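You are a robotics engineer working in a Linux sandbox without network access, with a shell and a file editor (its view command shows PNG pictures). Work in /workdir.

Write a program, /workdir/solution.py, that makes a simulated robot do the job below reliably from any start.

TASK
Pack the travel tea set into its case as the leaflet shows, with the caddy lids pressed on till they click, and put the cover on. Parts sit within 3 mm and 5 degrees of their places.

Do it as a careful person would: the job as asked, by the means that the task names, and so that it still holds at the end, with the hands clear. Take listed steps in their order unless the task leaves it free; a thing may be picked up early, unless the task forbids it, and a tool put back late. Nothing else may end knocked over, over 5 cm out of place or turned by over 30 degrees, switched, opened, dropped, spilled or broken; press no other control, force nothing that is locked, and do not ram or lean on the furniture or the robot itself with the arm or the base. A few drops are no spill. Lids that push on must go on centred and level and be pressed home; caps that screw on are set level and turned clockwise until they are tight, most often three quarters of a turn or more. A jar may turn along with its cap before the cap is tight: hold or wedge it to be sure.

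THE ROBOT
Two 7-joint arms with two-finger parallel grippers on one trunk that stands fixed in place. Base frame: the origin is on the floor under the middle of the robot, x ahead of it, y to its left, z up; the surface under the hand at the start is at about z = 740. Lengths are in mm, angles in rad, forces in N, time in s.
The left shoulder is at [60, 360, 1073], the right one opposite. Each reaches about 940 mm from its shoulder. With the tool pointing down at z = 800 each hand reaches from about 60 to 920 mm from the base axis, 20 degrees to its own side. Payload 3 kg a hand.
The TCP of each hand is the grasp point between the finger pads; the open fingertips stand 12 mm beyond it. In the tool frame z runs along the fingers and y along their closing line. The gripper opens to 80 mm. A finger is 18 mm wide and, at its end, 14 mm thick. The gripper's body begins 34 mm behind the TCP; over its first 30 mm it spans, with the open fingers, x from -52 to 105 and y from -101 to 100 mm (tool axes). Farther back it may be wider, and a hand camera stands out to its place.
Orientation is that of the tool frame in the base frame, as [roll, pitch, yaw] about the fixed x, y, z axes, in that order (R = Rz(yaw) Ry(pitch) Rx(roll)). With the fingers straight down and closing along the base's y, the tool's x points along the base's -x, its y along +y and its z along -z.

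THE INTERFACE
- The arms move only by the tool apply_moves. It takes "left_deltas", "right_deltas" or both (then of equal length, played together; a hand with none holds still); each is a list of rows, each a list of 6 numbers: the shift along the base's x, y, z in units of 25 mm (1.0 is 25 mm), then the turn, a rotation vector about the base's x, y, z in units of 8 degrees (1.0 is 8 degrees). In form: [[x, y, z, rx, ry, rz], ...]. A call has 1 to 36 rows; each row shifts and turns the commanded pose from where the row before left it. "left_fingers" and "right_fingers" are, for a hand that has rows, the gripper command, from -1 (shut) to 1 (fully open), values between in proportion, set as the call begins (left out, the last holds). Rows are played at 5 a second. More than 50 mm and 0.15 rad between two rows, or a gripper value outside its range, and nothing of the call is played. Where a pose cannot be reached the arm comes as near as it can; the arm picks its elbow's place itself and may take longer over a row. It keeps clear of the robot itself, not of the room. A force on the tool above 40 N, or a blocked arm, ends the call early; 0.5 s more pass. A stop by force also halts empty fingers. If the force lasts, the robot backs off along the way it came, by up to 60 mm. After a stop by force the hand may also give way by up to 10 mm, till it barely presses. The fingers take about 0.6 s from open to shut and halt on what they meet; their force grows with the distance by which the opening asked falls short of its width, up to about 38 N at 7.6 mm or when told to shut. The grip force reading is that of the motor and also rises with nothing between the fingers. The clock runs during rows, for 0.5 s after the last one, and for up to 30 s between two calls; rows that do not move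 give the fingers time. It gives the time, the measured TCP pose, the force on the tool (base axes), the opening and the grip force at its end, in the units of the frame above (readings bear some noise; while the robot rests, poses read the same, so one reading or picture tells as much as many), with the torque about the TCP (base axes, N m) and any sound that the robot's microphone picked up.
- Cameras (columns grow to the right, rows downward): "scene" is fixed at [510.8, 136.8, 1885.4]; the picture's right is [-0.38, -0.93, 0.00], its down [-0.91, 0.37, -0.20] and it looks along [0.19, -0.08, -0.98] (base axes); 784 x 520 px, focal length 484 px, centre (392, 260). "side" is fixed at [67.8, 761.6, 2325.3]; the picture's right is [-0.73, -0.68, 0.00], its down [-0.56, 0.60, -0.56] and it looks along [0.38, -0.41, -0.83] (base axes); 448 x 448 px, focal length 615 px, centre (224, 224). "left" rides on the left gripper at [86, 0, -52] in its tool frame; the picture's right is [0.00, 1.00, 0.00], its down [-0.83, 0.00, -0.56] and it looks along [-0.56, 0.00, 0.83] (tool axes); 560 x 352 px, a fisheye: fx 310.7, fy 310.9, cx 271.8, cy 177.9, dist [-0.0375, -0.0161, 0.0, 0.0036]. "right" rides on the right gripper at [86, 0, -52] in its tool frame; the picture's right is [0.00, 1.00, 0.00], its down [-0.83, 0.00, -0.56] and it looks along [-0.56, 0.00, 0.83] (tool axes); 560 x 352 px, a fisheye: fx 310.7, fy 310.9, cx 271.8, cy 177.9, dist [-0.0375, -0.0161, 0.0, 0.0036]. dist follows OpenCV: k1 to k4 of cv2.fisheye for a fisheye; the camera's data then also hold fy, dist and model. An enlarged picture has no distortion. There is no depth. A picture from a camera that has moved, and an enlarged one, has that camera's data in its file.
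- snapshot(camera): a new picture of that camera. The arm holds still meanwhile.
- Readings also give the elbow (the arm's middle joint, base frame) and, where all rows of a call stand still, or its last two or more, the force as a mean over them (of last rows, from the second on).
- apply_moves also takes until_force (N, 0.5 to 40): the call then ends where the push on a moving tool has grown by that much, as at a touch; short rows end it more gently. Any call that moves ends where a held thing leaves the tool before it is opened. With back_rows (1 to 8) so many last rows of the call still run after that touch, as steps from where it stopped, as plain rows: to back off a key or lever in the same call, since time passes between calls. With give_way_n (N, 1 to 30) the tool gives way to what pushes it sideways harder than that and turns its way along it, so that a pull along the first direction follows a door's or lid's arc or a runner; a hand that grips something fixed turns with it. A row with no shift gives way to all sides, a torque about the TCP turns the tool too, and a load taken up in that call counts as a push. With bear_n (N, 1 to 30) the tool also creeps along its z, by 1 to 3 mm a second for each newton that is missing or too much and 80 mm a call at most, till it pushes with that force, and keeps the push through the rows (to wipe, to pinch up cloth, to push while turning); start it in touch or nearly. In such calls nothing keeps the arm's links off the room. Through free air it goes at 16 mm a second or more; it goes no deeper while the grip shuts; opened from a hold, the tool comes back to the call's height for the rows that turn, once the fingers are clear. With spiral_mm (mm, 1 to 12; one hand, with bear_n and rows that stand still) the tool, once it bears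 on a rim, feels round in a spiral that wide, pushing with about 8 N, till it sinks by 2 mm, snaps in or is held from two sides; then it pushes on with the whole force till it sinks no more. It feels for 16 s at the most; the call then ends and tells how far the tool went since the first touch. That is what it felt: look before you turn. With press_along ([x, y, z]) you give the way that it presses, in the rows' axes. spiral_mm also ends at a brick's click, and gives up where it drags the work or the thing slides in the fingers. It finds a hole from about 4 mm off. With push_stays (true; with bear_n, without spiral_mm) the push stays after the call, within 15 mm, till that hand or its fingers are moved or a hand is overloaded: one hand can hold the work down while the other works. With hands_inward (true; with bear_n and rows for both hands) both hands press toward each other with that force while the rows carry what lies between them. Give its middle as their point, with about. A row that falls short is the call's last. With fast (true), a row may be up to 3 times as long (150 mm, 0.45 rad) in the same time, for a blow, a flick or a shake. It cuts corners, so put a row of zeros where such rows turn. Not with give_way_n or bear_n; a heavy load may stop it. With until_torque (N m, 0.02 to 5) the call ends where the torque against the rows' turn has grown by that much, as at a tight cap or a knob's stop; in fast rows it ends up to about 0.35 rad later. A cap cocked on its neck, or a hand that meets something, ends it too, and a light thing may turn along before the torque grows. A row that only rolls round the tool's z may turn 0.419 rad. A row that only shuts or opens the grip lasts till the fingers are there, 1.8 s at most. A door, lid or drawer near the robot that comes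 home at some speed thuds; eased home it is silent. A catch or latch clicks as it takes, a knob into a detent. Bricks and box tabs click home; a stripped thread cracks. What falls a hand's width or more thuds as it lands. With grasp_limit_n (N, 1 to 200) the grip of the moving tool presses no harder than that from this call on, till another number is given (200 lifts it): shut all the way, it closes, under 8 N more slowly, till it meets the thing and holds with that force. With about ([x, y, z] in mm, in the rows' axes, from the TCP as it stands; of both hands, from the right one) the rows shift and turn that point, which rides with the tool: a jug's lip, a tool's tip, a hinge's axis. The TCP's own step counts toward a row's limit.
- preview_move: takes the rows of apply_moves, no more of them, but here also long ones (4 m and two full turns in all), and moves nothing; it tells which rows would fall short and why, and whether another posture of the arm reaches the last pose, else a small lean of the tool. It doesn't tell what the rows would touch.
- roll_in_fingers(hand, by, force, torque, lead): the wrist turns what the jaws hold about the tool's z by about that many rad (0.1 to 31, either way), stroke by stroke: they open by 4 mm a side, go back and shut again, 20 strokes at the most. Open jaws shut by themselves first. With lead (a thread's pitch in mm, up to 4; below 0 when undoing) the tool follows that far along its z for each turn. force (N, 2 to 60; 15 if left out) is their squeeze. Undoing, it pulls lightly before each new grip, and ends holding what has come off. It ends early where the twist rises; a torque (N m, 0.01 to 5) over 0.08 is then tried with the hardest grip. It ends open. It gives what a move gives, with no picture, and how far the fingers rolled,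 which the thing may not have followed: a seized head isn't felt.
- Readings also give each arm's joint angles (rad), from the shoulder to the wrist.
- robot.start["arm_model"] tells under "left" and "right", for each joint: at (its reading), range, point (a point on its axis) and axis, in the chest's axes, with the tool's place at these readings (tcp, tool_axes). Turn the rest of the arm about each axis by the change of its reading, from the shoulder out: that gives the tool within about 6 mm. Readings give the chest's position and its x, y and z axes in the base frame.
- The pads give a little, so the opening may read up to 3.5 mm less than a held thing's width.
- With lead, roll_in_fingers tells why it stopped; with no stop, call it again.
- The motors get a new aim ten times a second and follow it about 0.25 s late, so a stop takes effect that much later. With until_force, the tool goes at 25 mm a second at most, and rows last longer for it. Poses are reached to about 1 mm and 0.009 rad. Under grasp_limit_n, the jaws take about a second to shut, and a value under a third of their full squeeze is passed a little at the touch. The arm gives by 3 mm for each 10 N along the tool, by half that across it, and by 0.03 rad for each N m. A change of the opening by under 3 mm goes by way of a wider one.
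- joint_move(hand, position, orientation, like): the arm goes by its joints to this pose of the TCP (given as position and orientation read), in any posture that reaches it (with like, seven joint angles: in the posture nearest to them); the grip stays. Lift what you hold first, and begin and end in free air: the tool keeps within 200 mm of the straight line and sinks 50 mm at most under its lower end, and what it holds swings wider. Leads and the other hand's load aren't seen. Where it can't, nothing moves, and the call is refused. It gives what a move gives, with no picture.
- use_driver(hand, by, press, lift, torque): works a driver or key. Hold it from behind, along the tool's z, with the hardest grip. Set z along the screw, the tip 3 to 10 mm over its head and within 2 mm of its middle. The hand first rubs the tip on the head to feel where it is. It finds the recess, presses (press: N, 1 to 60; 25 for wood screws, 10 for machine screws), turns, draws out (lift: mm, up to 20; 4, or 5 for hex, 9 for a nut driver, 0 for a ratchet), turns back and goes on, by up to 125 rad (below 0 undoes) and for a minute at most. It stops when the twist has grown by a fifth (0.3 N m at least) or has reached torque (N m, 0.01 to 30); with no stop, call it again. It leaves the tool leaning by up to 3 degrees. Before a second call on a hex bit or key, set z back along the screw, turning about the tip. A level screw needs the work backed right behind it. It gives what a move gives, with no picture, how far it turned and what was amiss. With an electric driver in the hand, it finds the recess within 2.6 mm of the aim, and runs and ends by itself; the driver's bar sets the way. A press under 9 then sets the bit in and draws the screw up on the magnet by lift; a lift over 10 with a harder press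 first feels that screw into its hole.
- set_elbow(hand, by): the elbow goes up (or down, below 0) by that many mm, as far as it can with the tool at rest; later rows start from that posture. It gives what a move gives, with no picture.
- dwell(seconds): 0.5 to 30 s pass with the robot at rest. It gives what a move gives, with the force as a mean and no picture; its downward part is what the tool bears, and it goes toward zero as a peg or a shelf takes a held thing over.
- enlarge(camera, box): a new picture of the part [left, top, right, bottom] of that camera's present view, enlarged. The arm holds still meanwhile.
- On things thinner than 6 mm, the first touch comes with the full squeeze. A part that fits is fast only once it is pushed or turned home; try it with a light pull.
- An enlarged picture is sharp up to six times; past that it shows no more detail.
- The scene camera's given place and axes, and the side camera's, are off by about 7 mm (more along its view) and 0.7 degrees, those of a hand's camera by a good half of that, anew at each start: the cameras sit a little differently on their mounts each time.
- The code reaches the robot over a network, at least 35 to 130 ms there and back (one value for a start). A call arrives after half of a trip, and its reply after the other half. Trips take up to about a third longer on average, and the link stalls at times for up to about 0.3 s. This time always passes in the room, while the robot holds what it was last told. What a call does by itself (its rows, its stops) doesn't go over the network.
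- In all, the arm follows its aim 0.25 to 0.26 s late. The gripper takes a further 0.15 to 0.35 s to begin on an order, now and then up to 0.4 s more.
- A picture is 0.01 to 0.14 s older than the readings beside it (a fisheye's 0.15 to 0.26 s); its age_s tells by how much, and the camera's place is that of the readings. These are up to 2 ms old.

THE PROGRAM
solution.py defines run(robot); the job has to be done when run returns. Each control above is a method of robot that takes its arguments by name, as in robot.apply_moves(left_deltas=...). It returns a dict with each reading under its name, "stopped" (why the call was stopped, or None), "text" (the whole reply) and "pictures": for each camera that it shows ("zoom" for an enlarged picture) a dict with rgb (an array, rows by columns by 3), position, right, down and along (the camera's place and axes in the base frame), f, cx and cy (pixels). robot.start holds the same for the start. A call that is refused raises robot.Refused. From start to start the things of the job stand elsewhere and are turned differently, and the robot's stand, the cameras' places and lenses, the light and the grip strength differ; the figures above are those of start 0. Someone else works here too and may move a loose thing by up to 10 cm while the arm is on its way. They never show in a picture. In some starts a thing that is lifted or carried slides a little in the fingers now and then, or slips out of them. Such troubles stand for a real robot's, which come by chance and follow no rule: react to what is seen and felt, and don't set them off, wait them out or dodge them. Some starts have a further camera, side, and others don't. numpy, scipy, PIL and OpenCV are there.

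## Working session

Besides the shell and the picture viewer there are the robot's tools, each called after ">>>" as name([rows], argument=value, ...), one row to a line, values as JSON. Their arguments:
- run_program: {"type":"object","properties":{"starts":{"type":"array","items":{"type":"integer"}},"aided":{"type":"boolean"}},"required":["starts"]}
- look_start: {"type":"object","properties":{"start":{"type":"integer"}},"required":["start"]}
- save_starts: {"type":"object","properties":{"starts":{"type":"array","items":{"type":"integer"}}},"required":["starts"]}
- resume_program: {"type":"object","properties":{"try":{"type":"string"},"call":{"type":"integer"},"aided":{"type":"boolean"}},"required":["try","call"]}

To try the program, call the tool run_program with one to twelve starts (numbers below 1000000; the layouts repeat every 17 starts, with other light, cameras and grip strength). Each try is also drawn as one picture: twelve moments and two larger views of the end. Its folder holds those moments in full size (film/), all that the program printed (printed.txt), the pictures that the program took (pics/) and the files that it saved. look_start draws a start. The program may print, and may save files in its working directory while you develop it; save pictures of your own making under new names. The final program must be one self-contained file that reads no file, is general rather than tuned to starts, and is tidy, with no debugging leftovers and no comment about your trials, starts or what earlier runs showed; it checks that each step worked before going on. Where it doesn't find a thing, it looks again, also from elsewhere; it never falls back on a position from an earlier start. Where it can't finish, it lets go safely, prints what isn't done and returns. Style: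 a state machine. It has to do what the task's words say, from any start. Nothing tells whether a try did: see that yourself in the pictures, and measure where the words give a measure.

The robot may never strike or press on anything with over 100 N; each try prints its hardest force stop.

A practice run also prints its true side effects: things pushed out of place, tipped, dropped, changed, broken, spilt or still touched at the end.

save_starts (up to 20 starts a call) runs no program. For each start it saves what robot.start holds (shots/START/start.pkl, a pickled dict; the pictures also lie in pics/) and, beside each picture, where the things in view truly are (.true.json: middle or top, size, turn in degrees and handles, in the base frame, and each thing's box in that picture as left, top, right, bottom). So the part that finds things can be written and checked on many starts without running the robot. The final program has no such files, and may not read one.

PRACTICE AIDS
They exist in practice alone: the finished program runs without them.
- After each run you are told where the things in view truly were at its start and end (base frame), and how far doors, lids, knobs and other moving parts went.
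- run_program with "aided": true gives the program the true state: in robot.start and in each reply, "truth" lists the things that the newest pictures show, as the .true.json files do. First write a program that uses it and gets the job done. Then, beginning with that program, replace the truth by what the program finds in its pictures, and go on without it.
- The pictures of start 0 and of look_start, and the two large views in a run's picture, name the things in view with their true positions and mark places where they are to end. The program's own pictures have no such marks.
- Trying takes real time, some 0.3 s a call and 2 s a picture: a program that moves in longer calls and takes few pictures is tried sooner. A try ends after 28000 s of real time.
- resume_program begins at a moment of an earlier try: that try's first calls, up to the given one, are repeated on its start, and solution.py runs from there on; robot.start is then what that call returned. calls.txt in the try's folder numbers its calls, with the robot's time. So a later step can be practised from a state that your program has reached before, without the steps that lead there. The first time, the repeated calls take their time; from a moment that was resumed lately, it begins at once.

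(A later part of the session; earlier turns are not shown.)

>>> run_program(starts=[109,101,102,112,113,114,115,116,117,118,119,120])

```text
start 109: the program ran to its end; ended at 803 s after 410 calls; force stops 0; side effects: none; picture: runs/028_start109/film.png
truly, at the start (base frame, mm): tea case middle [774.0, -58.0, 758.0], turned -98.0 degrees; small teapot middle [922.0, -302.0, 765.0], turned -82.0 degrees; tall infuser middle [941.0, -447.0, 761.0], turned -124.0 degrees; small teapot lid middle [837.0, -279.0, 753.0], turned -95.0 degrees; tea pitcher middle [813.0, -371.0, 769.0], turned -107.0 degrees; shallow strainer middle [833.0, -469.0, 753.0], turned -112.0 degrees; tasting cup middle [661.0, 155.0, 756.0], turned -81.0 degrees; tasting cup middle [667.0, 241.0, 756.0], turned -78.0 degrees; tasting cup middle [634.0, 348.0, 756.0], turned -74.0 degrees; tasting cup middle [744.0, 161.0, 756.0], turned -100.0 degrees; tasting cup middle [771.0, 242.0, 756.0], turned -87.0 degrees; tasting cup middle [756.0, 354.0, 756.0], turned -82.0 degrees; red tea caddy middle [622.0, -191.0, 769.0], turned -85.0 degrees; blue tea caddy middle [758.0, -297.0, 769.0], turned -79.0 degrees; tea scoop middle [678.0, -452.0, 749.0], turned 9.0 degrees; case cover middle [918.0, 271.0, 799.0], turned -90.0 degrees
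truly, at the end (base frame, mm): tea case middle [774.0, -58.0, 758.0], turned -98.0 degrees; small teapot middle [833.0, 0.0, 783.0], turned -98.0 degrees; tall infuser middle [833.0, 0.0, 795.0], turned -124.0 degrees; small teapot lid middle [833.0, 0.0, 824.0], turned -95.0 degrees; tea pitcher middle [820.0, -98.0, 787.0], turned -97.0 degrees; shallow strainer middle [820.0, -99.0, 811.0], turned -73.0 degrees; tasting cup middle [732.0, 45.0, 774.0], turned -89.0 degrees; tasting cup middle [714.0, -84.0, 774.0], turned -123.0 degrees; tasting cup middle [722.0, -21.0, 783.0], turned -104.0 degrees; tasting cup middle [722.0, -20.0, 774.0], turned -123.0 degrees; tasting cup middle [715.0, -84.0, 783.0], turned -132.0 degrees; tasting cup middle [733.0, 46.0, 783.0], turned -105.0 degrees; red tea caddy middle [810.0, -167.0, 787.0], turned -86.0 degrees; blue tea caddy middle [712.0, -154.0, 787.0], turned -60.0 degrees; tea scoop middle [773.0, -29.0, 778.0], turned 82.0 degrees; case cover middle [773.0, -59.0, 825.0], turned -98.0 degrees

start 101: the program ran to its end; ended at 828 s after 434 calls; force stops 0; side effects: none; picture: runs/028_start101/film.png
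truly, at the start (base frame, mm): tea case middle [784.0, -54.0, 758.0], turned -94.0 degrees; small teapot middle [930.0, -287.0, 765.0], turned -66.0 degrees; tall infuser middle [917.0, -418.0, 761.0], turned -52.0 degrees; small teapot lid middle [813.0, -246.0, 753.0], turned -93.0 degrees; tea pitcher middle [812.0, -335.0, 769.0], turned -93.0 degrees; shallow strainer middle [830.0, -481.0, 753.0], turned -80.0 degrees; tasting cup middle [630.0, 118.0, 756.0], turned -88.0 degrees; tasting cup middle [674.0, 244.0, 756.0], turned -111.0 degrees; tasting cup middle [680.0, 331.0, 756.0], turned -89.0 degrees; tasting cup middle [703.0, 149.0, 756.0], turned -88.0 degrees; tasting cup middle [777.0, 172.0, 756.0], turned -95.0 degrees; tasting cup middle [762.0, 334.0, 756.0], turned -97.0 degrees; red tea caddy middle [732.0, -264.0, 769.0], turned -106.0 degrees; blue tea caddy middle [714.0, -338.0, 769.0], turned -90.0 degrees; tea scoop middle [686.0, -456.0, 749.0], turned -12.0 degrees; case cover middle [919.0, 260.0, 799.0], turned -90.0 degrees
truly, at the end (base frame, mm): tea case middle [784.0, -54.0, 758.0], turned -94.0 degrees; small teapot middle [840.0, 9.0, 783.0], turned -95.0 degrees; tall infuser middle [840.0, 8.0, 795.0], turned -34.0 degrees; small teapot lid middle [840.0, 8.0, 824.0], turned -111.0 degrees; tea pitcher middle [831.0, -91.0, 787.0], turned -92.0 degrees; shallow strainer middle [832.0, -91.0, 811.0], turned -54.0 degrees; tasting cup middle [730.0, -17.0, 774.0], turned -100.0 degrees; tasting cup middle [726.0, -83.0, 774.0], turned -137.0 degrees; tasting cup middle [729.0, -17.0, 783.0], turned -116.0 degrees; tasting cup middle [736.0, 47.0, 774.0], turned -98.0 degrees; tasting cup middle [726.0, -83.0, 783.0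], turned -137.0 degrees; tasting cup middle [736.0, 48.0, 783.0], turned -124.0 degrees; red tea caddy middle [827.0, -160.0, 787.0], turned -103.0 degrees; blue tea caddy middle [726.0, -154.0, 787.0], turned -71.0 degrees; tea scoop middle [781.0, -25.0, 778.0], turned -94.0 degrees; case cover middle [784.0, -54.0, 825.0], turned -94.0 degrees

start 102: the program ran to its end; ended at 693 s after 335 calls; force stops 0; side effects: none; picture: runs/028_start102/film.png
truly, at the start (base frame, mm): tea case middle [787.0, -55.0, 758.0], turned -91.0 degrees; small teapot middle [946.0, -303.0, 765.0], turned -47.0 degrees; tall infuser middle [937.0, -440.0, 761.0], turned -89.0 degrees; small teapot lid middle [812.0, -280.0, 753.0], turned -81.0 degrees; tea pitcher middle [818.0, -369.0, 769.0], turned -96.0 degrees; shallow strainer middle [794.0, -505.0, 753.0], turned -85.0 degrees; tasting cup middle [675.0, 156.0, 756.0], turned -106.0 degrees; tasting cup middle [667.0, 232.0, 756.0], turned -91.0 degrees; tasting cup middle [637.0, 335.0, 756.0], turned -119.0 degrees; tasting cup middle [771.0, 141.0, 756.0], turned -77.0 degrees; tasting cup middle [748.0, 249.0, 756.0], turned -73.0 degrees; tasting cup middle [757.0, 343.0, 756.0], turned -92.0 degrees; red tea caddy middle [637.0, -174.0, 769.0], turned -100.0 degrees; blue tea caddy middle [736.0, -296.0, 769.0], turned -114.0 degrees; tea scoop middle [682.0, -457.0, 749.0], turned 1.0 degrees; case cover middle [925.0, 250.0, 799.0], turned -90.0 degrees
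truly, at the end (base frame, mm): tea case middle [787.0, -55.0, 758.0], turned -91.0 degrees; small teapot middle [840.0, 10.0, 783.0], turned -93.0 degrees; tall infuser middle [839.0, 9.0, 795.0], turned -83.0 degrees; small teapot lid middle [839.0, 10.0, 824.0], turned -105.0 degrees; tea pitcher middle [837.0, -90.0, 787.0], turned -88.0 degrees; shallow strainer middle [837.0, -91.0, 811.0], turned -57.0 degrees; tasting cup middle [734.0, 43.0, 774.0], turned -115.0 degrees; tasting cup middle [733.0, -23.0, 774.0], turned -107.0 degrees; tasting cup middle [733.0, -24.0, 783.0], turned -143.0 degrees; tasting cup middle [731.0, -89.0, 783.0], turned -116.0 degrees; tasting cup middle [731.0, -88.0, 774.0], turned -142.0 degrees; tasting cup middle [734.0, 44.0, 783.0], turned -116.0 degrees; red tea caddy middle [836.0, -159.0, 787.0], turned -109.0 degrees; blue tea caddy middle [735.0, -158.0, 787.0], turned -100.0 degrees; tea scoop middle [784.0, -25.0, 778.0], turned 89.0 degrees; case cover middle [787.0, -56.0, 825.0], turned -91.0 degrees

start 112: the program ran to its end; ended at 750 s after 370 calls; force stops 0; side effects: none; picture: runs/028_start112/film.png
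truly, at the start (base frame, mm): tea case middle [783.0, -74.0, 758.0], turned -91.0 degrees; small teapot middle [922.0, -313.0, 765.0], turned -70.0 degrees; tall infuser middle [901.0, -438.0, 761.0], turned -86.0 degrees; small teapot lid middle [825.0, -260.0, 753.0], turned -90.0 degrees; tea pitcher middle [813.0, -342.0, 769.0], turned -61.0 degrees; shallow strainer middle [815.0, -473.0, 753.0], turned -105.0 degrees; tasting cup middle [624.0, 105.0, 756.0], turned -90.0 degrees; tasting cup middle [659.0, 204.0, 756.0], turned -120.0 degrees; tasting cup middle [683.0, 336.0, 756.0], turned -63.0 degrees; tasting cup middle [742.0, 152.0, 756.0], turned -85.0 degrees; tasting cup middle [761.0, 245.0, 756.0], turned -105.0 degrees; tasting cup middle [767.0, 358.0, 756.0], turned -78.0 degrees; red tea caddy middle [635.0, -205.0, 769.0], turned -94.0 degrees; blue tea caddy middle [718.0, -269.0, 769.0], turned -112.0 degrees; tea scoop middle [680.0, -475.0, 749.0], turned 26.0 degrees; case cover middle [913.0, 241.0, 799.0], turned -91.0 degrees
truly, at the end (base frame, mm): tea case middle [783.0, -74.0, 758.0], turned -91.0 degrees; small teapot middle [836.0, -8.0, 783.0], turned -91.0 degrees; tall infuser middle [836.0, -8.0, 795.0], turned -61.0 degrees; small teapot lid middle [836.0, -8.0, 824.0], turned -120.0 degrees; tea pitcher middle [832.0, -110.0, 787.0], turned -92.0 degrees; shallow strainer middle [831.0, -110.0, 811.0], turned -76.0 degrees; tasting cup middle [731.0, 24.0, 774.0], turned -91.0 degrees; tasting cup middle [727.0, -106.0, 774.0], turned -129.0 degrees; tasting cup middle [731.0, 24.0, 783.0], turned -85.0 degrees; tasting cup middle [727.0, -41.0, 774.0], turned -102.0 degrees; tasting cup middle [727.0, -106.0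, 783.0], turned -144.0 degrees; tasting cup middle [729.0, -42.0, 783.0], turned -112.0 degrees; red tea caddy middle [832.0, -178.0, 787.0], turned -95.0 degrees; blue tea caddy middle [732.0, -176.0, 787.0], turned -106.0 degrees; tea scoop middle [778.0, -44.0, 778.0], turned 88.0 degrees; case cover middle [784.0, -74.0, 825.0], turned -91.0 degrees

start 113: the program ran to its end; ended at 674 s after 342 calls; force stops 0; side effects: none; picture: runs/028_start113/film.png
truly, at the start (base frame, mm): tea case middle [763.0, -64.0, 758.0], turned -91.0 degrees; small teapot middle [948.0, -275.0, 765.0], turned -103.0 degrees; tall infuser middle [924.0, -434.0, 761.0], turned -83.0 degrees; small teapot lid middle [850.0, -279.0, 753.0], turned -113.0 degrees; tea pitcher middle [808.0, -368.0, 769.0], turned -115.0 degrees; shallow strainer middle [773.0, -506.0, 753.0], turned -79.0 degrees; tasting cup middle [669.0, 132.0, 756.0], turned -82.0 degrees; tasting cup middle [662.0, 224.0, 756.0], turned -110.0 degrees; tasting cup middle [662.0, 374.0, 756.0], turned -94.0 degrees; tasting cup middle [772.0, 148.0, 756.0], turned -105.0 degrees; tasting cup middle [766.0, 245.0, 756.0], turned -93.0 degrees; tasting cup middle [766.0, 375.0, 756.0], turned -77.0 degrees; red tea caddy middle [730.0, -269.0, 769.0], turned -98.0 degrees; blue tea caddy middle [725.0, -366.0, 769.0], turned -95.0 degrees; tea scoop middle [662.0, -476.0, 749.0], turned 27.0 degrees; case cover middle [925.0, 250.0, 799.0], turned -90.0 degrees
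truly, at the end (base frame, mm): tea case middle [763.0, -64.0, 758.0], turned -91.0 degrees; small teapot middle [816.0, 2.0, 783.0], turned -92.0 degrees; tall infuser middle [817.0, 1.0, 795.0], turned -53.0 degrees; small teapot lid middle [817.0, 2.0, 824.0], turned -107.0 degrees; tea pitcher middle [812.0, -99.0, 787.0], turned -90.0 degrees; shallow strainer middle [812.0, -99.0, 811.0], turned -50.0 degrees; tasting cup middle [709.0, 35.0, 774.0], turned -91.0 degrees; tasting cup middle [708.0, -32.0, 774.0], turned -126.0 degrees; tasting cup middle [709.0, 34.0, 783.0], turned -126.0 degrees; tasting cup middle [706.0, -97.0, 783.0], turned -144.0 degrees; tasting cup middle [706.0, -96.0, 774.0], turned 175.0 degrees; tasting cup middle [709.0, -31.0, 783.0], turned -108.0 degrees; red tea caddy middle [811.0, -168.0, 787.0], turned -93.0 degrees; blue tea caddy middle [712.0, -165.0, 787.0], turned -82.0 degrees; tea scoop middle [759.0, -35.0, 778.0], turned 89.0 degrees; case cover middle [763.0, -65.0, 825.0], turned -91.0 degrees

start 114: the program ran to its end; ended at 870 s after 479 calls; force stops 0; side effects: none; picture: runs/028_start114/film.png
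truly, at the start (base frame, mm): tea case middle [759.0, -60.0, 758.0], turned -94.0 degrees; small teapot middle [941.0, -304.0, 765.0], turned -63.0 degrees; tall infuser middle [907.0, -450.0, 761.0], turned -80.0 degrees; small teapot lid middle [837.0, -249.0, 753.0], turned -94.0 degrees; tea pitcher middle [829.0, -346.0, 769.0], turned -115.0 degrees; shallow strainer middle [808.0, -464.0, 753.0], turned -75.0 degrees; tasting cup middle [652.0, 153.0, 756.0], turned -83.0 degrees; tasting cup middle [682.0, 260.0, 756.0], turned -92.0 degrees; tasting cup middle [649.0, 369.0, 756.0], turned -62.0 degrees; tasting cup middle [775.0, 165.0, 756.0], turned -107.0 degrees; tasting cup middle [774.0, 260.0, 756.0], turned -98.0 degrees; tasting cup middle [755.0, 339.0, 756.0], turned -101.0 degrees; red tea caddy middle [752.0, -251.0, 769.0], turned -87.0 degrees; blue tea caddy middle [721.0, -319.0, 769.0], turned -66.0 degrees; tea scoop middle [703.0, -453.0, 749.0], turned -1.0 degrees; case cover middle [925.0, 250.0, 799.0], turned -90.0 degrees
truly, at the end (base frame, mm): tea case middle [759.0, -60.0, 758.0], turned -94.0 degrees; small teapot middle [814.0, 3.0, 783.0], turned -99.0 degrees; tall infuser middle [814.0, 3.0, 795.0], turned -46.0 degrees; small teapot lid middle [814.0, 3.0, 824.0], turned -90.0 degrees; tea pitcher middle [807.0, -98.0, 787.0], turned -94.0 degrees; shallow strainer middle [806.0, -98.0, 811.0], turned -47.0 degrees; tasting cup middle [710.0, 41.0, 774.0], turned -86.0 degrees; tasting cup middle [705.0, -26.0, 774.0], turned -111.0 degrees; tasting cup middle [704.0, -25.0, 783.0], turned -96.0 degrees; tasting cup middle [701.0, -90.0, 783.0], turned -148.0 degrees; tasting cup middle [700.0, -89.0, 774.0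], turned 160.0 degrees; tasting cup middle [709.0, 40.0, 783.0], turned -126.0 degrees; red tea caddy middle [802.0, -167.0, 787.0], turned -84.0 degrees; blue tea caddy middle [702.0, -159.0, 787.0], turned -55.0 degrees; tea scoop middle [755.0, -31.0, 778.0], turned 86.0 degrees; case cover middle [759.0, -61.0, 825.0], turned -94.0 degrees

start 115: the program ran to its end; ended at 674 s after 343 calls; force stops 0; side effects: none; picture: runs/028_start115/film.png
truly, at the start (base frame, mm): tea case middle [723.0, -63.0, 758.0], turned -82.0 degrees; small teapot middle [911.0, -251.0, 765.0], turned -83.0 degrees; tall infuser middle [936.0, -429.0, 761.0], turned -123.0 degrees; small teapot lid middle [827.0, -266.0, 753.0], turned -99.0 degrees; tea pitcher middle [802.0, -359.0, 769.0], turned -74.0 degrees; shallow strainer middle [809.0, -470.0, 753.0], turned -90.0 degrees; tasting cup middle [682.0, 165.0, 756.0], turned -64.0 degrees; tasting cup middle [661.0, 249.0, 756.0], turned -101.0 degrees; tasting cup middle [694.0, 370.0, 756.0], turned -73.0 degrees; tasting cup middle [763.0, 166.0, 756.0], turned -89.0 degrees; tasting cup middle [758.0, 248.0, 756.0], turned -95.0 degrees; tasting cup middle [785.0, 359.0, 756.0], turned -96.0 degrees; red tea caddy middle [744.0, -258.0, 769.0], turned -96.0 degrees; blue tea caddy middle [725.0, -352.0, 769.0], turned -98.0 degrees; tea scoop middle [709.0, -472.0, 749.0], turned 20.0 degrees; case cover middle [925.0, 250.0, 799.0], turned -90.0 degrees
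truly, at the end (base frame, mm): tea case middle [723.0, -63.0, 758.0], turned -82.0 degrees; small teapot middle [764.0, 10.0, 783.0], turned -82.0 degrees; tall infuser middle [764.0, 10.0, 795.0], turned -165.0 degrees; small teapot lid middle [763.0, 10.0, 824.0], turned -76.0 degrees; tea pitcher middle [777.0, -89.0, 787.0], turned -77.0 degrees; shallow strainer middle [778.0, -89.0, 811.0], turned -59.0 degrees; tasting cup middle [654.0, 26.0, 774.0], turned -79.0 degrees; tasting cup middle [664.0, -39.0, 774.0], turned -123.0 degrees; tasting cup middle [654.0, 27.0, 783.0], turned -102.0 degrees; tasting cup middle [664.0, -39.0, 783.0], turned -119.0 degrees; tasting cup middle [673.0, -104.0, 774.0], turned -177.0 degrees; tasting cup middle [673.0, -105.0, 783.0], turned -133.0 degrees; red tea caddy middle [788.0, -158.0, 787.0], turned -88.0 degrees; blue tea caddy middle [689.0, -170.0, 787.0], turned -74.0 degrees; tea scoop middle [715.0, -34.0, 778.0], turned 98.0 degrees; case cover middle [723.0, -63.0, 825.0], turned -82.0 degrees

start 116: the program ran to its end; ended at 766 s after 410 calls; force stops 0; side effects: none; picture: runs/028_start116/film.png
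truly, at the start (base frame, mm): tea case middle [727.0, -53.0, 758.0], turned -87.0 degrees; small teapot middle [944.0, -284.0, 765.0], turned -100.0 degrees; tall infuser middle [903.0, -480.0, 761.0], turned -113.0 degrees; small teapot lid middle [852.0, -243.0, 753.0], turned -78.0 degrees; tea pitcher middle [819.0, -337.0, 769.0], turned -90.0 degrees; shallow strainer middle [805.0, -435.0, 753.0], turned -97.0 degrees; tasting cup middle [668.0, 159.0, 756.0], turned -60.0 degrees; tasting cup middle [658.0, 248.0, 756.0], turned -63.0 degrees; tasting cup middle [661.0, 356.0, 756.0], turned -69.0 degrees; tasting cup middle [750.0, 170.0, 756.0], turned -82.0 degrees; tasting cup middle [773.0, 247.0, 756.0], turned -92.0 degrees; tasting cup middle [764.0, 347.0, 756.0], turned -107.0 degrees; red tea caddy middle [752.0, -240.0, 769.0], turned -79.0 degrees; blue tea caddy middle [750.0, -350.0, 769.0], turned -87.0 degrees; tea scoop middle [701.0, -488.0, 749.0], turned -23.0 degrees; case cover middle [925.0, 250.0, 799.0], turned -90.0 degrees
truly, at the end (base frame, mm): tea case middle [727.0, -53.0, 758.0], turned -87.0 degrees; small teapot middle [775.0, 16.0, 783.0], turned -86.0 degrees; tall infuser middle [775.0, 15.0, 795.0], turned -73.0 degrees; small teapot lid middle [776.0, 15.0, 824.0], turned -53.0 degrees; tea pitcher middle [780.0, -84.0, 787.0], turned -87.0 degrees; shallow strainer middle [780.0, -85.0, 811.0], turned -66.0 degrees; tasting cup middle [667.0, 41.0, 774.0], turned -72.0 degrees; tasting cup middle [671.0, -24.0, 774.0], turned -81.0 degrees; tasting cup middle [668.0, 40.0, 783.0], turned -97.0 degrees; tasting cup middle [674.0, -89.0, 774.0], turned -162.0 degrees; tasting cup middle [673.0, -89.0, 783.0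], turned -127.0 degrees; tasting cup middle [670.0, -24.0, 783.0], turned -142.0 degrees; red tea caddy middle [782.0, -152.0, 787.0], turned -75.0 degrees; blue tea caddy middle [683.0, -160.0, 787.0], turned -69.0 degrees; tea scoop middle [721.0, -24.0, 778.0], turned 93.0 degrees; case cover middle [728.0, -54.0, 825.0], turned -87.0 degrees

start 117: the program ran to its end; ended at 750 s after 391 calls; force stops 0; side effects: none; picture: runs/028_start117/film.png
truly, at the start (base frame, mm): tea case middle [787.0, -63.0, 758.0], turned -93.0 degrees; small teapot middle [935.0, -316.0, 765.0], turned -72.0 degrees; tall infuser middle [902.0, -451.0, 761.0], turned -57.0 degrees; small teapot lid middle [830.0, -270.0, 753.0], turned -92.0 degrees; tea pitcher middle [826.0, -363.0, 769.0], turned -93.0 degrees; shallow strainer middle [820.0, -469.0, 753.0], turned -79.0 degrees; tasting cup middle [631.0, 36.0, 756.0], turned -87.0 degrees; tasting cup middle [645.0, 201.0, 756.0], turned -118.0 degrees; tasting cup middle [670.0, 294.0, 756.0], turned -99.0 degrees; tasting cup middle [740.0, 143.0, 756.0], turned -73.0 degrees; tasting cup middle [753.0, 234.0, 756.0], turned -70.0 degrees; tasting cup middle [745.0, 318.0, 756.0], turned -82.0 degrees; red tea caddy middle [729.0, -273.0, 769.0], turned -98.0 degrees; blue tea caddy middle [739.0, -355.0, 769.0], turned -99.0 degrees; tea scoop middle [687.0, -433.0, 749.0], turned 15.0 degrees; case cover middle [913.0, 241.0, 799.0], turned -89.0 degrees
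truly, at the end (base frame, mm): tea case middle [787.0, -63.0, 758.0], turned -93.0 degrees; small teapot middle [842.0, -1.0, 783.0], turned -93.0 degrees; tall infuser middle [843.0, -1.0, 795.0], turned -23.0 degrees; small teapot lid middle [843.0, 0.0, 824.0], turned -102.0 degrees; tea pitcher middle [835.0, -101.0, 787.0], turned -88.0 degrees; shallow strainer middle [836.0, -101.0, 811.0], turned -47.0 degrees; tasting cup middle [738.0, 37.0, 774.0], turned -82.0 degrees; tasting cup middle [730.0, -93.0, 774.0], turned -137.0 degrees; tasting cup middle [738.0, 37.0, 783.0], turned -117.0 degrees; tasting cup middle [734.0, -30.0, 774.0], turned -91.0 degrees; tasting cup middle [729.0, -94.0, 783.0], turned -104.0 degrees; tasting cup middle [735.0, -30.0, 783.0], turned -115.0 degrees; red tea caddy middle [831.0, -168.0, 787.0], turned -94.0 degrees; blue tea caddy middle [731.0, -162.0, 787.0], turned -78.0 degrees; tea scoop middle [784.0, -34.0, 778.0], turned 87.0 degrees; case cover middle [787.0, -63.0, 825.0], turned -93.0 degrees

start 118: the program ran to its end; ended at 787 s after 413 calls; force stops 0; side effects: none; picture: runs/028_start118/film.png
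truly, at the start (base frame, mm): tea case middle [784.0, -54.0, 758.0], turned -94.0 degrees; small teapot middle [930.0, -287.0, 765.0], turned -66.0 degrees; tall infuser middle [917.0, -418.0, 761.0], turned -52.0 degrees; small teapot lid middle [813.0, -246.0, 753.0], turned -93.0 degrees; tea pitcher middle [812.0, -335.0, 769.0], turned -93.0 degrees; shallow strainer middle [830.0, -481.0, 753.0], turned -80.0 degrees; tasting cup middle [630.0, 118.0, 756.0], turned -88.0 degrees; tasting cup middle [674.0, 244.0, 756.0], turned -111.0 degrees; tasting cup middle [680.0, 331.0, 756.0], turned -89.0 degrees; tasting cup middle [703.0, 149.0, 756.0], turned -88.0 degrees; tasting cup middle [777.0, 172.0, 756.0], turned -95.0 degrees; tasting cup middle [762.0, 334.0, 756.0], turned -97.0 degrees; red tea caddy middle [732.0, -264.0, 769.0], turned -106.0 degrees; blue tea caddy middle [714.0, -338.0, 769.0], turned -90.0 degrees; tea scoop middle [686.0, -456.0, 749.0], turned -12.0 degrees; case cover middle [919.0, 260.0, 799.0], turned -90.0 degrees
truly, at the end (base frame, mm): tea case middle [784.0, -54.0, 758.0], turned -94.0 degrees; small teapot middle [840.0, 9.0, 783.0], turned -94.0 degrees; tall infuser middle [841.0, 9.0, 795.0], turned -27.0 degrees; small teapot lid middle [840.0, 9.0, 824.0], turned -112.0 degrees; tea pitcher middle [832.0, -92.0, 787.0], turned -94.0 degrees; shallow strainer middle [832.0, -91.0, 811.0], turned -54.0 degrees; tasting cup middle [731.0, -17.0, 774.0], turned -100.0 degrees; tasting cup middle [725.0, -84.0, 774.0], turned -137.0 degrees; tasting cup middle [731.0, -18.0, 783.0], turned -116.0 degrees; tasting cup middle [736.0, 48.0, 774.0], turned -92.0 degrees; tasting cup middle [725.0, -85.0, 783.0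], turned -145.0 degrees; tasting cup middle [736.0, 47.0, 783.0], turned -123.0 degrees; red tea caddy middle [827.0, -159.0, 787.0], turned -102.0 degrees; blue tea caddy middle [726.0, -152.0, 787.0], turned -70.0 degrees; tea scoop middle [781.0, -24.0, 778.0], turned -94.0 degrees; case cover middle [783.0, -55.0, 825.0], turned -94.0 degrees

start 119: the program ran to its end; ended at 909 s after 434 calls; force stops 0; side effects: none; picture: runs/028_start119/film.png
truly, at the start (base frame, mm): tea case middle [787.0, -55.0, 758.0], turned -91.0 degrees; small teapot middle [946.0, -303.0, 765.0], turned -47.0 degrees; tall infuser middle [937.0, -440.0, 761.0], turned -89.0 degrees; small teapot lid middle [812.0, -280.0, 753.0], turned -81.0 degrees; tea pitcher middle [818.0, -369.0, 769.0], turned -96.0 degrees; shallow strainer middle [794.0, -505.0, 753.0], turned -85.0 degrees; tasting cup middle [675.0, 156.0, 756.0], turned -106.0 degrees; tasting cup middle [667.0, 232.0, 756.0], turned -91.0 degrees; tasting cup middle [637.0, 335.0, 756.0], turned -119.0 degrees; tasting cup middle [771.0, 141.0, 756.0], turned -77.0 degrees; tasting cup middle [748.0, 249.0, 756.0], turned -73.0 degrees; tasting cup middle [757.0, 343.0, 756.0], turned -92.0 degrees; red tea caddy middle [637.0, -174.0, 769.0], turned -100.0 degrees; blue tea caddy middle [736.0, -296.0, 769.0], turned -114.0 degrees; tea scoop middle [682.0, -457.0, 749.0], turned 1.0 degrees; case cover middle [925.0, 250.0, 799.0], turned -90.0 degrees
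truly, at the end (base frame, mm): tea case middle [787.0, -55.0, 758.0], turned -91.0 degrees; small teapot middle [840.0, 10.0, 783.0], turned -94.0 degrees; tall infuser middle [839.0, 11.0, 795.0], turned -89.0 degrees; small teapot lid middle [840.0, 11.0, 824.0], turned -110.0 degrees; tea pitcher middle [837.0, -89.0, 787.0], turned -88.0 degrees; shallow strainer middle [837.0, -89.0, 811.0], turned -56.0 degrees; tasting cup middle [733.0, 43.0, 774.0], turned -105.0 degrees; tasting cup middle [733.0, -23.0, 774.0], turned -107.0 degrees; tasting cup middle [732.0, -23.0, 783.0], turned -143.0 degrees; tasting cup middle [731.0, -89.0, 783.0], turned -115.0 degrees; tasting cup middle [731.0, -88.0, 774.0], turned -142.0 degrees; tasting cup middle [734.0, 44.0, 783.0], turned -116.0 degrees; red tea caddy middle [836.0, -160.0, 787.0], turned -101.0 degrees; blue tea caddy middle [736.0, -158.0, 787.0], turned -101.0 degrees; tea scoop middle [783.0, -26.0, 778.0], turned 89.0 degrees; case cover middle [787.0, -55.0, 825.0], turned -91.0 degrees

start 120: the program ran to its end; ended at 893 s after 423 calls; force stops 0; side effects: none; picture: runs/028_start120/film.png
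truly, at the start (base frame, mm): tea case middle [741.0, -70.0, 758.0], turned -90.0 degrees; small teapot middle [919.0, -213.0, 765.0], turned -64.0 degrees; tall infuser middle [903.0, -364.0, 761.0], turned -86.0 degrees; small teapot lid middle [825.0, -264.0, 753.0], turned -88.0 degrees; tea pitcher middle [821.0, -372.0, 769.0], turned -81.0 degrees; shallow strainer middle [884.0, -478.0, 753.0], turned -62.0 degrees; tasting cup middle [635.0, 171.0, 756.0], turned -90.0 degrees; tasting cup middle [663.0, 257.0, 756.0], turned -77.0 degrees; tasting cup middle [643.0, 348.0, 756.0], turned -111.0 degrees; tasting cup middle [753.0, 157.0, 756.0], turned -102.0 degrees; tasting cup middle [759.0, 231.0, 756.0], turned -95.0 degrees; tasting cup middle [761.0, 363.0, 756.0], turned -102.0 degrees; red tea caddy middle [743.0, -265.0, 769.0], turned -102.0 degrees; blue tea caddy middle [719.0, -330.0, 769.0], turned -86.0 degrees; tea scoop middle [732.0, -446.0, 749.0], turned 14.0 degrees; case cover middle [918.0, 298.0, 799.0], turned -92.0 degrees
truly, at the end (base frame, mm): tea case middle [740.0, -70.0, 758.0], turned -91.0 degrees; small teapot middle [791.0, -4.0, 783.0], turned -91.0 degrees; tall infuser middle [791.0, -4.0, 795.0], turned -52.0 degrees; small teapot lid middle [791.0, -3.0, 824.0], turned -76.0 degrees; tea pitcher middle [790.0, -105.0, 787.0], turned -87.0 degrees; shallow strainer middle [789.0, -105.0, 811.0], turned -28.0 degrees; tasting cup middle [686.0, 28.0, 774.0], turned -106.0 degrees; tasting cup middle [684.0, -104.0, 774.0], turned -111.0 degrees; tasting cup middle [686.0, 28.0, 783.0], turned -141.0 degrees; tasting cup middle [684.0, -38.0, 774.0], turned -28.0 degrees; tasting cup middle [684.0, -105.0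, 783.0], turned -126.0 degrees; tasting cup middle [683.0, -39.0, 783.0], turned -133.0 degrees; red tea caddy middle [789.0, -175.0, 787.0], turned -92.0 degrees; blue tea caddy middle [690.0, -173.0, 787.0], turned -125.0 degrees; tea scoop middle [735.0, -40.0, 778.0], turned 89.0 degrees; case cover middle [740.0, -71.0, 825.0], turned -91.0 degrees
```

```bash
cd /workdir; for r in runs/028_*; do echo "== $r: $(grep -h '^##' $r/log.txt | grep -v '^## \(scoop\|lower\|upper\|blue\|red\|lid\|strainer\|infuser\|teapot lid\|cover\|inspect True\|The tea\)' | cut -c4-90 | tr '\n' ';') $(grep -h CORRECT $r/log.txt | cut -c4-70| tr '\n' ';')"; done; for n in 114 115 117 120; do echo $n; grep -h "_pitcher \|_teapot c" runs/028_start$n/log.txt | cut -c1-150; done
```

```text
== runs/028_start101: pitcher [-0.9  0.7  0. ] 0.0 0.7 m0.88 ;teapot [-0.8  0.5  0. ] 0.0 -1.1 m0.81 ;inspect False ['scoop 0.35', 'upper cup 0.09', 'upper cup 0.66', 'upper cup 0.25', 'lid; upper cup 1 [1.3 2.6 0. ] 0.0 67.4 m0.73 CORRECT;
== runs/028_start102: pitcher [-0.3  0.4  0. ] 0.0 2.3 m0.89 ;teapot [0.2 1.4 0. ] 0.0 -1.5 m0.86 ; 
== runs/028_start109: spiral;press: the caddy lid did not click;pitcher [-1.   0.9  0. ] 0.0 0.6 m0.85 ;teapot [-0.   1.7  0. ] 0.0 -0.6 m0.83 ; 
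== runs/028_start112: pitcher [ 0.4  0.5 -0. ] 0.0 -2.6 m0.89 ;teapot [-0.4  0.8  0. ] 0.0 0.4 m0.87 ; infuser [-2.1  1.8  0. ] 0.0 120.0 m0.90 CORRECT;teapot lid [-1.8  1.7  0. ] 0.0 59.9 m0.86 CORRECT;
== runs/028_start113: pitcher [-0.2  0.1 -0. ] 0.0 -1.3 m0.82 ;teapot [-1.  1.  0.] 0.0 -0.3 m0.80 ; 
== runs/028_start114: pitcher [ 0.5 -0.3 -0. ] 0.0 -5.7 m0.68 CORRECT;pitcher [ 0.1  0.6 -0. ] 0.0 -0.9 m0.74 ;teapot [ 0.  -0.9 -0. ] 0.0 0.8 m0.42 ;inspect False ['scoop 0.23', 'lower cup 0.46', 'upper cup 0.48', 'upper cup 0.17', 'lid; pitcher [ 0.5 -0.3 -0. ] 0.0 -5.7 m0.68 CORRECT;infuser [-0.7  3.  -0. ] 0.0 127.4 m0.69 CORRECT;teapot lid [-3.5  2.8 -0. ] 0.0 97.5 m0.58 CORRECT;
== runs/028_start115: pitcher [-0.2 -0.2 -0. ] 0.0 2.8 m0.77 ;teapot [-0.2  0.3  0. ] 0.0 0.1 m0.83 ; 
== runs/028_start116: spiral;pitcher [-0.2  1.3  0. ] 0.0 0.2 m0.77 ;teapot [-0.7  0.5  0. ] 0.0 1.1 m0.83 ;carry: the right arm stopped in row 7 (right hand): the held thing left the tool; the c; 
== runs/028_start117: pitcher [ 1.  -0.1 -0. ] 0.0 4.0 m0.92 ;teapot [0.5 1.1 0. ] 0.0 0.8 m0.86 ;inspect False ['scoop 0.32', 'upper cup 0.32', 'upper cup 0.60', 'upper cup 0.25', 'lid; 
== runs/028_start118: spiral;pitcher [ 0.6 -0.  -0. ] 0.0 9.3 m0.89 CORRECT;pitcher [ 0.7  0.9 -0. ] 0.0 -0.1 m0.91 ;teapot [1.  1.4 0. ] 0.0 1.4 m0.77 ; pitcher [ 0.6 -0.  -0. ] 0.0 9.3 m0.89 CORRECT;
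== runs/028_start119: approach: the cup is not where it was;pitcher [-1.2  0.9 -0. ] 0.0 2.1 m0.89 ;spiral;teapot [0.8 1.1 0. ] 0.0 3.0 m0.64 ;spiral;seat: the teapot lid stopped 4 mm short of its place;spiral;seat: the teapot lid stopped 2 mm short of its place; 
== runs/028_start120: approach: the cup is not where it was;spiral;carry: the right arm stopped in row 9 (right hand): the held thing left the tool; the c;pitcher [-0.1  0.5 -0. ] 0.0 2.7 m0.83 ;teapot [-0.3  0.2  0. ] 0.0 -0.3 m0.88 ; 
114
  f063_approach_pitcher c250 ok=True m0.75 at[ 829.5 -345.4  740.4] yaw-115.08 lean0.0 moved[-0.4 -0.4  0. ] [-0.   0.   0.3]
  f064_carry_pitcher c258 ok=True m0.54 at[803.9 -95.7 790.4] yaw-86.83 lean0.3 moved[-0.3  0.7  0. ] [-0.   0.   6.9]
  f065_carry_pitcher c258 ok=True m0.55 at[804.  -95.6 790.4] yaw-86.70 lean0.3 moved[0.  0.1 0. ] [-0.   0.   0.1]
  f068_verify_pitcher c267 ok=True m0.68 at[805.6 -97.7 758.3] yaw-99.64 lean0.0 moved[-0.4 -0.2  0. ] [ 0.  -0.  -5.8]
  f069_approach_pitcher c269 ok=True m0.59 at[805.5 -98.  758.3] yaw-99.80 lean0.0 moved[-0.2 -0.3  0. ] [ 0.  -0.  -0.2]
  f070_carry_pitcher c276 ok=True m0.67 at[807.3 -97.4 790.3] yaw-95.07 lean0.3 moved[-0.2  0.3  0. ] [-0.  0. -1.]
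  f073_verify_pitcher c281 ok=True m0.74 at[806.6 -97.6 758.3] yaw-94.85 lean0.0 moved[ 0.8 -0.1  0. ] [ 0.  -0.  -0.9]
  f074_approach_teapot c283 ok=True m0.72 at[ 940.  -304.7  740.4] yaw-62.86 lean0.0 moved[ 0.6 -0.4  0. ] [-0.  0.  0.]
  f075_carry_teapot c290 ok=True m0.56 at[ 858.7 -336.2  755. ] yaw-112.99 lean0.3 moved[-0.7 -1.3  0. ] [-0.  -0.  -0.1]
  f076_carry_teapot c290 ok=True m0.56 at[ 858.7 -336.2  755. ] yaw-112.96 lean0.3 moved[-0.  0.  0.] [-0. -0.  0.]
  f077_verify_teapot c295 ok=True m0.76 at[ 860.9 -334.7  740.4] yaw-112.69 lean0.0 moved[0.9 0.3 0. ] [0.  0.  0.1]
  f078_approach_teapot c297 ok=True m0.51 at[ 861.7 -335.   740.4] yaw-112.44 lean0.0 moved[-0.2 -0.3  0. ] [ 0.  -0.   0.2]
  f079_carry_teapot c306 ok=True m0.58 at[814.6   2.9 784.8] yaw-92.49 lean0.2 moved[-0.1  0.5  0. ] [ 0.  -0.   1.6]
  f080_carry_teapot c306 ok=True m0.67 at[814.6   3.2 785.2] yaw-86.44 lean0.2 moved[0.  0.3 0.5] [0. 0. 6.]
  f083_verify_teapot c312 ok=True m0.42 at[812.6   2.9 758.4] yaw-93.10 lean0.0 moved[0.3 0.1 0. ] [ 0.  -0.   0.6]
  f087_carry_pitcher c323 ok=True m0.79 at[806.6 -97.4 758.3] yaw-94.33 lean0.0 moved[ 0.2  0.2 -0. ] [ 0.  -0.   0.4]
  f093_carry_teapot c346 ok=True m0.54 at[812.2   2.9 758.4] yaw-94.68 lean0.0 moved[ 0.8 -0.   0. ] [-0.   0.  -1.7]
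  f099_carry_teapot c368 ok=True m0.60 at[813.7   3.  758.4] yaw-89.98 lean0.0 moved[ 0.9  0.1 -0. ] [-0.  -0.   3.1]
115
  f062_approach_pitcher c237 ok=True m0.83 at[ 802.4 -358.7  740. ] yaw-74.59 lean0.0 moved[-0.4 -0.2 -0. ] [ 0.  -0.  -0.1]
  f063_carry_pitcher c244 ok=True m0.89 at[777.6 -91.2 790.1] yaw-86.89 lean0.1 moved[ 0.2 -0.6 -0. ] [ 0.  -0.  -4.7]
  f066_verify_pitcher c249 ok=True m0.77 at[777.3 -89.3 758. ] yaw-79.05 lean0.0 moved[ 0.3  0.3 -0. ] [-0.   0.   3.3]
  f067_approach_teapot c251 ok=True m0.79 at[ 911.6 -251.6  740. ] yaw-83.13 lean0.0 moved[-0.2 -0.4  0. ] [0. 0. 0.]
  f068_carry_teapot c258 ok=True m0.82 at[764.7  10.8 787.6] yaw-81.78 lean0.1 moved[0.3 0.7 0. ] [-0.  0.  0.]
  f071_verify_teapot c267 ok=True m0.83 at[764.2  10.1 758. ] yaw-81.76 lean0.0 moved[0.4 0.1 0. ] [-0.  0. -0.]
  f075_carry_pitcher c274 ok=True m0.66 at[777.2 -89.5 758. ] yaw-77.99 lean0.0 moved[-0.4 -0.3 -0. ] [-0.  -0.   1.1]
  f081_carry_teapot c290 ok=True m0.97 at[763.9   9.9 758. ] yaw-81.54 lean0.0 moved[ 0.1 -0.  -0. ] [0.  0.  0.2]
117
  f062_approach_pitcher c231 ok=True m0.90 at[ 826.  -363.3  740.3] yaw-93.83 lean0.0 moved[-0.2  0.2 -0. ] [ 0.  -0.  -0.1]
  f063_carry_pitcher c239 ok=True m0.74 at[ 835.3 -100.3  790.4] yaw-97.52 lean0.3 moved[0.7 0.5 0. ] [-0.  -0.  -4.1]
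  f066_verify_pitcher c244 ok=True m0.92 at[ 834.8 -101.6  758.3] yaw-89.36 lean0.0 moved[-0.3 -1.  -0. ] [-0. -0.  4.]
  f067_approach_teapot c246 ok=True m0.86 at[ 935.6 -317.2  740.3] yaw-71.82 lean0.0 moved[-0.1 -0.4  0. ] [-0.  0. -0.]
  f068_carry_teapot c254 ok=True m0.70 at[ 859.4 -334.8  754.1] yaw-121.92 lean0.5 moved[-0.   0.3  0. ] [ 0.   0.  -0.5]
  f069_verify_teapot c259 ok=True m0.86 at[ 858.9 -334.3  740.3] yaw-121.44 lean0.0 moved[-1.1  0.7  0. ] [ 0.  -0.   0.4]
  f070_approach_teapot c261 ok=True m0.75 at[ 858.8 -334.1  740.3] yaw-121.48 lean0.0 moved[-0.1  0.1  0. ] [ 0.   0.  -0.2]
  f071_carry_teapot c269 ok=True m0.74 at[839.5  -0.8 785.1] yaw-93.12 lean0.2 moved[-0.5  0.2 -0. ] [ 0.  -0.   0.2]
  f074_verify_teapot c278 ok=True m0.86 at[841.9  -1.5 758.3] yaw-92.46 lean0.0 moved[ 1.3 -0.9  0. ] [0.  0.  0.8]
  f078_carry_pitcher c287 ok=True m0.77 at[ 834.7 -101.5  758.3] yaw-86.91 lean0.0 moved[-0.2 -0.   0. ] [ 0.  -0.   2.5]
  f084_carry_teapot c307 ok=True m0.81 at[842.1  -1.3 758.3] yaw-92.78 lean0.0 moved[ 0.3 -0.2  0. ] [ 0.  -0.  -0.4]
120
  f072_approach_pitcher c314 ok=True m0.82 at[ 821.4 -372.6  739.9] yaw-77.88 lean0.0 moved[-0.3 -0.1 -0. ] [ 0.  -0.  -0.4]
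  f073_carry_pitcher c320 ok=True m0.72 at[ 790.4 -106.5  790.1] yaw-97.04 lean0.1 moved[ 0.2 -0.5 -0. ] [ 0.  -0.  -7.2]
  f076_verify_pitcher c325 ok=True m0.83 at[ 790.  -105.3  757.9] yaw-87.82 lean0.0 moved[ 0.4 -0.1 -0. ] [-0.   0.   2.7]
  f077_approach_teapot c327 ok=True m0.80 at[ 919.3 -214.2  739.9] yaw-64.29 lean0.0 moved[ 0.2 -0.2  0. ] [-0.   0.   0.1]
  f078_carry_teapot c334 ok=True m0.81 at[790.6  -6.4 783.2] yaw-90.20 lean0.4 moved[-0.2  0.3  0. ] [0.  0.  0.1]
  f081_verify_teapot c342 ok=True m0.88 at[791.2  -5.  757.9] yaw-90.85 lean0.0 moved[0.2 0.2 0. ] [-0.   0.  -0.3]
  f085_carry_pitcher c350 ok=True m0.71 at[ 789.6 -105.6  757.9] yaw-83.45 lean0.0 moved[-0.5 -0.5  0. ] [ 0.  -0.   4.4]
  f091_carry_teapot c368 ok=True m0.80 at[791.   -5.  757.9] yaw-90.59 lean0.0 moved[ 0.4 -0.3  0. ] [ 0.  -0.   0.1]
```

```bash
cd /workdir; R=runs/028_start; python dev/fv.py tmp/a.png 4 420 ${R}115/f062* ${R}115/f063* ${R}115/f066* ${R}120/f072* ${R}114/f063* ${R}114/f064* ${R}114/f068* ${R}114/f073* ${R}114/f078* ${R}114/f080* ${R}114/f083* ${R}114/f093*; grep -h "^  case" runs/028_*/log.txt | cut -c1-250
```

```text
  case [783.61, -54.1, 740.13] -93.84530378314005 {'scene': [2.72, -3.94, 4.65, 0.92, -0.48, -0.52], 'left': [-4.95, -0.68, -0.77, -0.43, 0.0, 0.04], 'right': [-1.9, -2.3, 3.79, -0.08, -0.28, 0.38]}
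  case [786.91, -55.62, 740.15] -90.89622897045363 {'scene': [1.82, 1.23, 9.37, -0.25, -0.03, 0.42], 'left': [2.63, -2.44, 1.54, -0.3, 0.58, -0.15], 'right': [0.48, -1.3, -9.2, 0.1, 0.47, -0.14]}
  case [774.05, -58.28, 740.23] -97.38985782828225 {'scene': [6.7, 0.72, 6.15, -0.11, -0.54, 0.26], 'left': [0.07, 0.29, 1.49, 0.1, 0.16, 0.06], 'right': [0.5, -1.42, -8.68, -0.7, 0.3, -0.03]}
  case [782.87, -74.22, 740.33] -91.44483781438834 {'scene': [0.39, -4.16, -2.98, 0.03, -0.46, 0.83], 'left': [0.62, 0.07, -8.81, 0.06, 0.47, 0.01], 'right': [2.36, -0.95, -0.79, 0.31, 0.25, -0.09]}
  case [762.96, -64.02, 740.38] -91.40834645034417 {'scene': [0.03, -1.98, 4.9, 0.32, 0.14, -0.48], 'left': [3.02, 4.08, -2.49, -0.18, -0.3, 0.13], 'right': [-0.45, 0.0, -7.0, 0.02, 0.13, 0.34]}
  case [758.29, -59.94, 740.35] -93.81912226097883 {'scene': [-2.81, -2.99, -11.26, -0.06, -0.12, 0.24], 'left': [3.6, -3.25, -2.9, 0.06, 0.23, -0.25], 'right': [-1.59, 0.66, -3.14, 0.11, 0.74, -0.53]}
  case [723.08, -62.54, 740.04] -81.82224929079754 {'scene': [-2.8, 1.77, 13.46, 0.49, -0.45, -0.17], 'left': [1.11, -0.46, 0.64, 0.24, 0.12, 0.38], 'right': [-3.59, -2.01, -0.89, -0.3, 0.11, -0.15]}
  case [727.35, -53.12, 740.38] -87.113618738206 {'scene': [-4.13, -0.44, 5.54, 1.13, -0.05, 0.74], 'left': [0.98, -0.38, -4.9, 0.15, -0.6, -0.18], 'right': [0.0, -0.61, 3.18, 0.24, 0.18, -0.42]}
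  case [787.2, -63.55, 740.26] -93.31063412741217 {'scene': [1.32, 0.36, -5.71, 0.57, -0.14, 0.47], 'left': [2.51, 2.12, 3.95, -0.11, 0.38, -0.33], 'right': [2.24, -2.32, -0.98, 0.33, -0.26, 0.3]}
  case [784.11, -53.92, 740.41] -93.93318059548298 {'scene': [-7.21, -2.32, 7.52, -0.34, -0.08, 0.17], 'left': [0.88, 0.09, 3.44, 0.08, 0.1, 0.34], 'right': [-1.34, -3.72, 4.41, -0.4, -0.37, -0.04]}
  case [786.83, -55.32, 740.26] -90.94514696435289 {'scene': [4.51, 1.6, 1.19, 0.03, 0.4, -0.15], 'left': [2.47, 1.77, 6.6, 0.2, -0.47, 0.01], 'right': [1.29, -1.59, -1.49, 0.27, 0.16, -0.09]}
  case [741.39, -70.11, 739.95] -89.8919079781858 {'scene': [-3.42, -0.83, 1.93, -0.09, -0.04, 0.56], 'left': [0.15, -0.9, 13.38, 0.13, 0.14, -0.07], 'right': [0.18, -1.07, 1.59, 0.12, -0.29, 0.09]}
```

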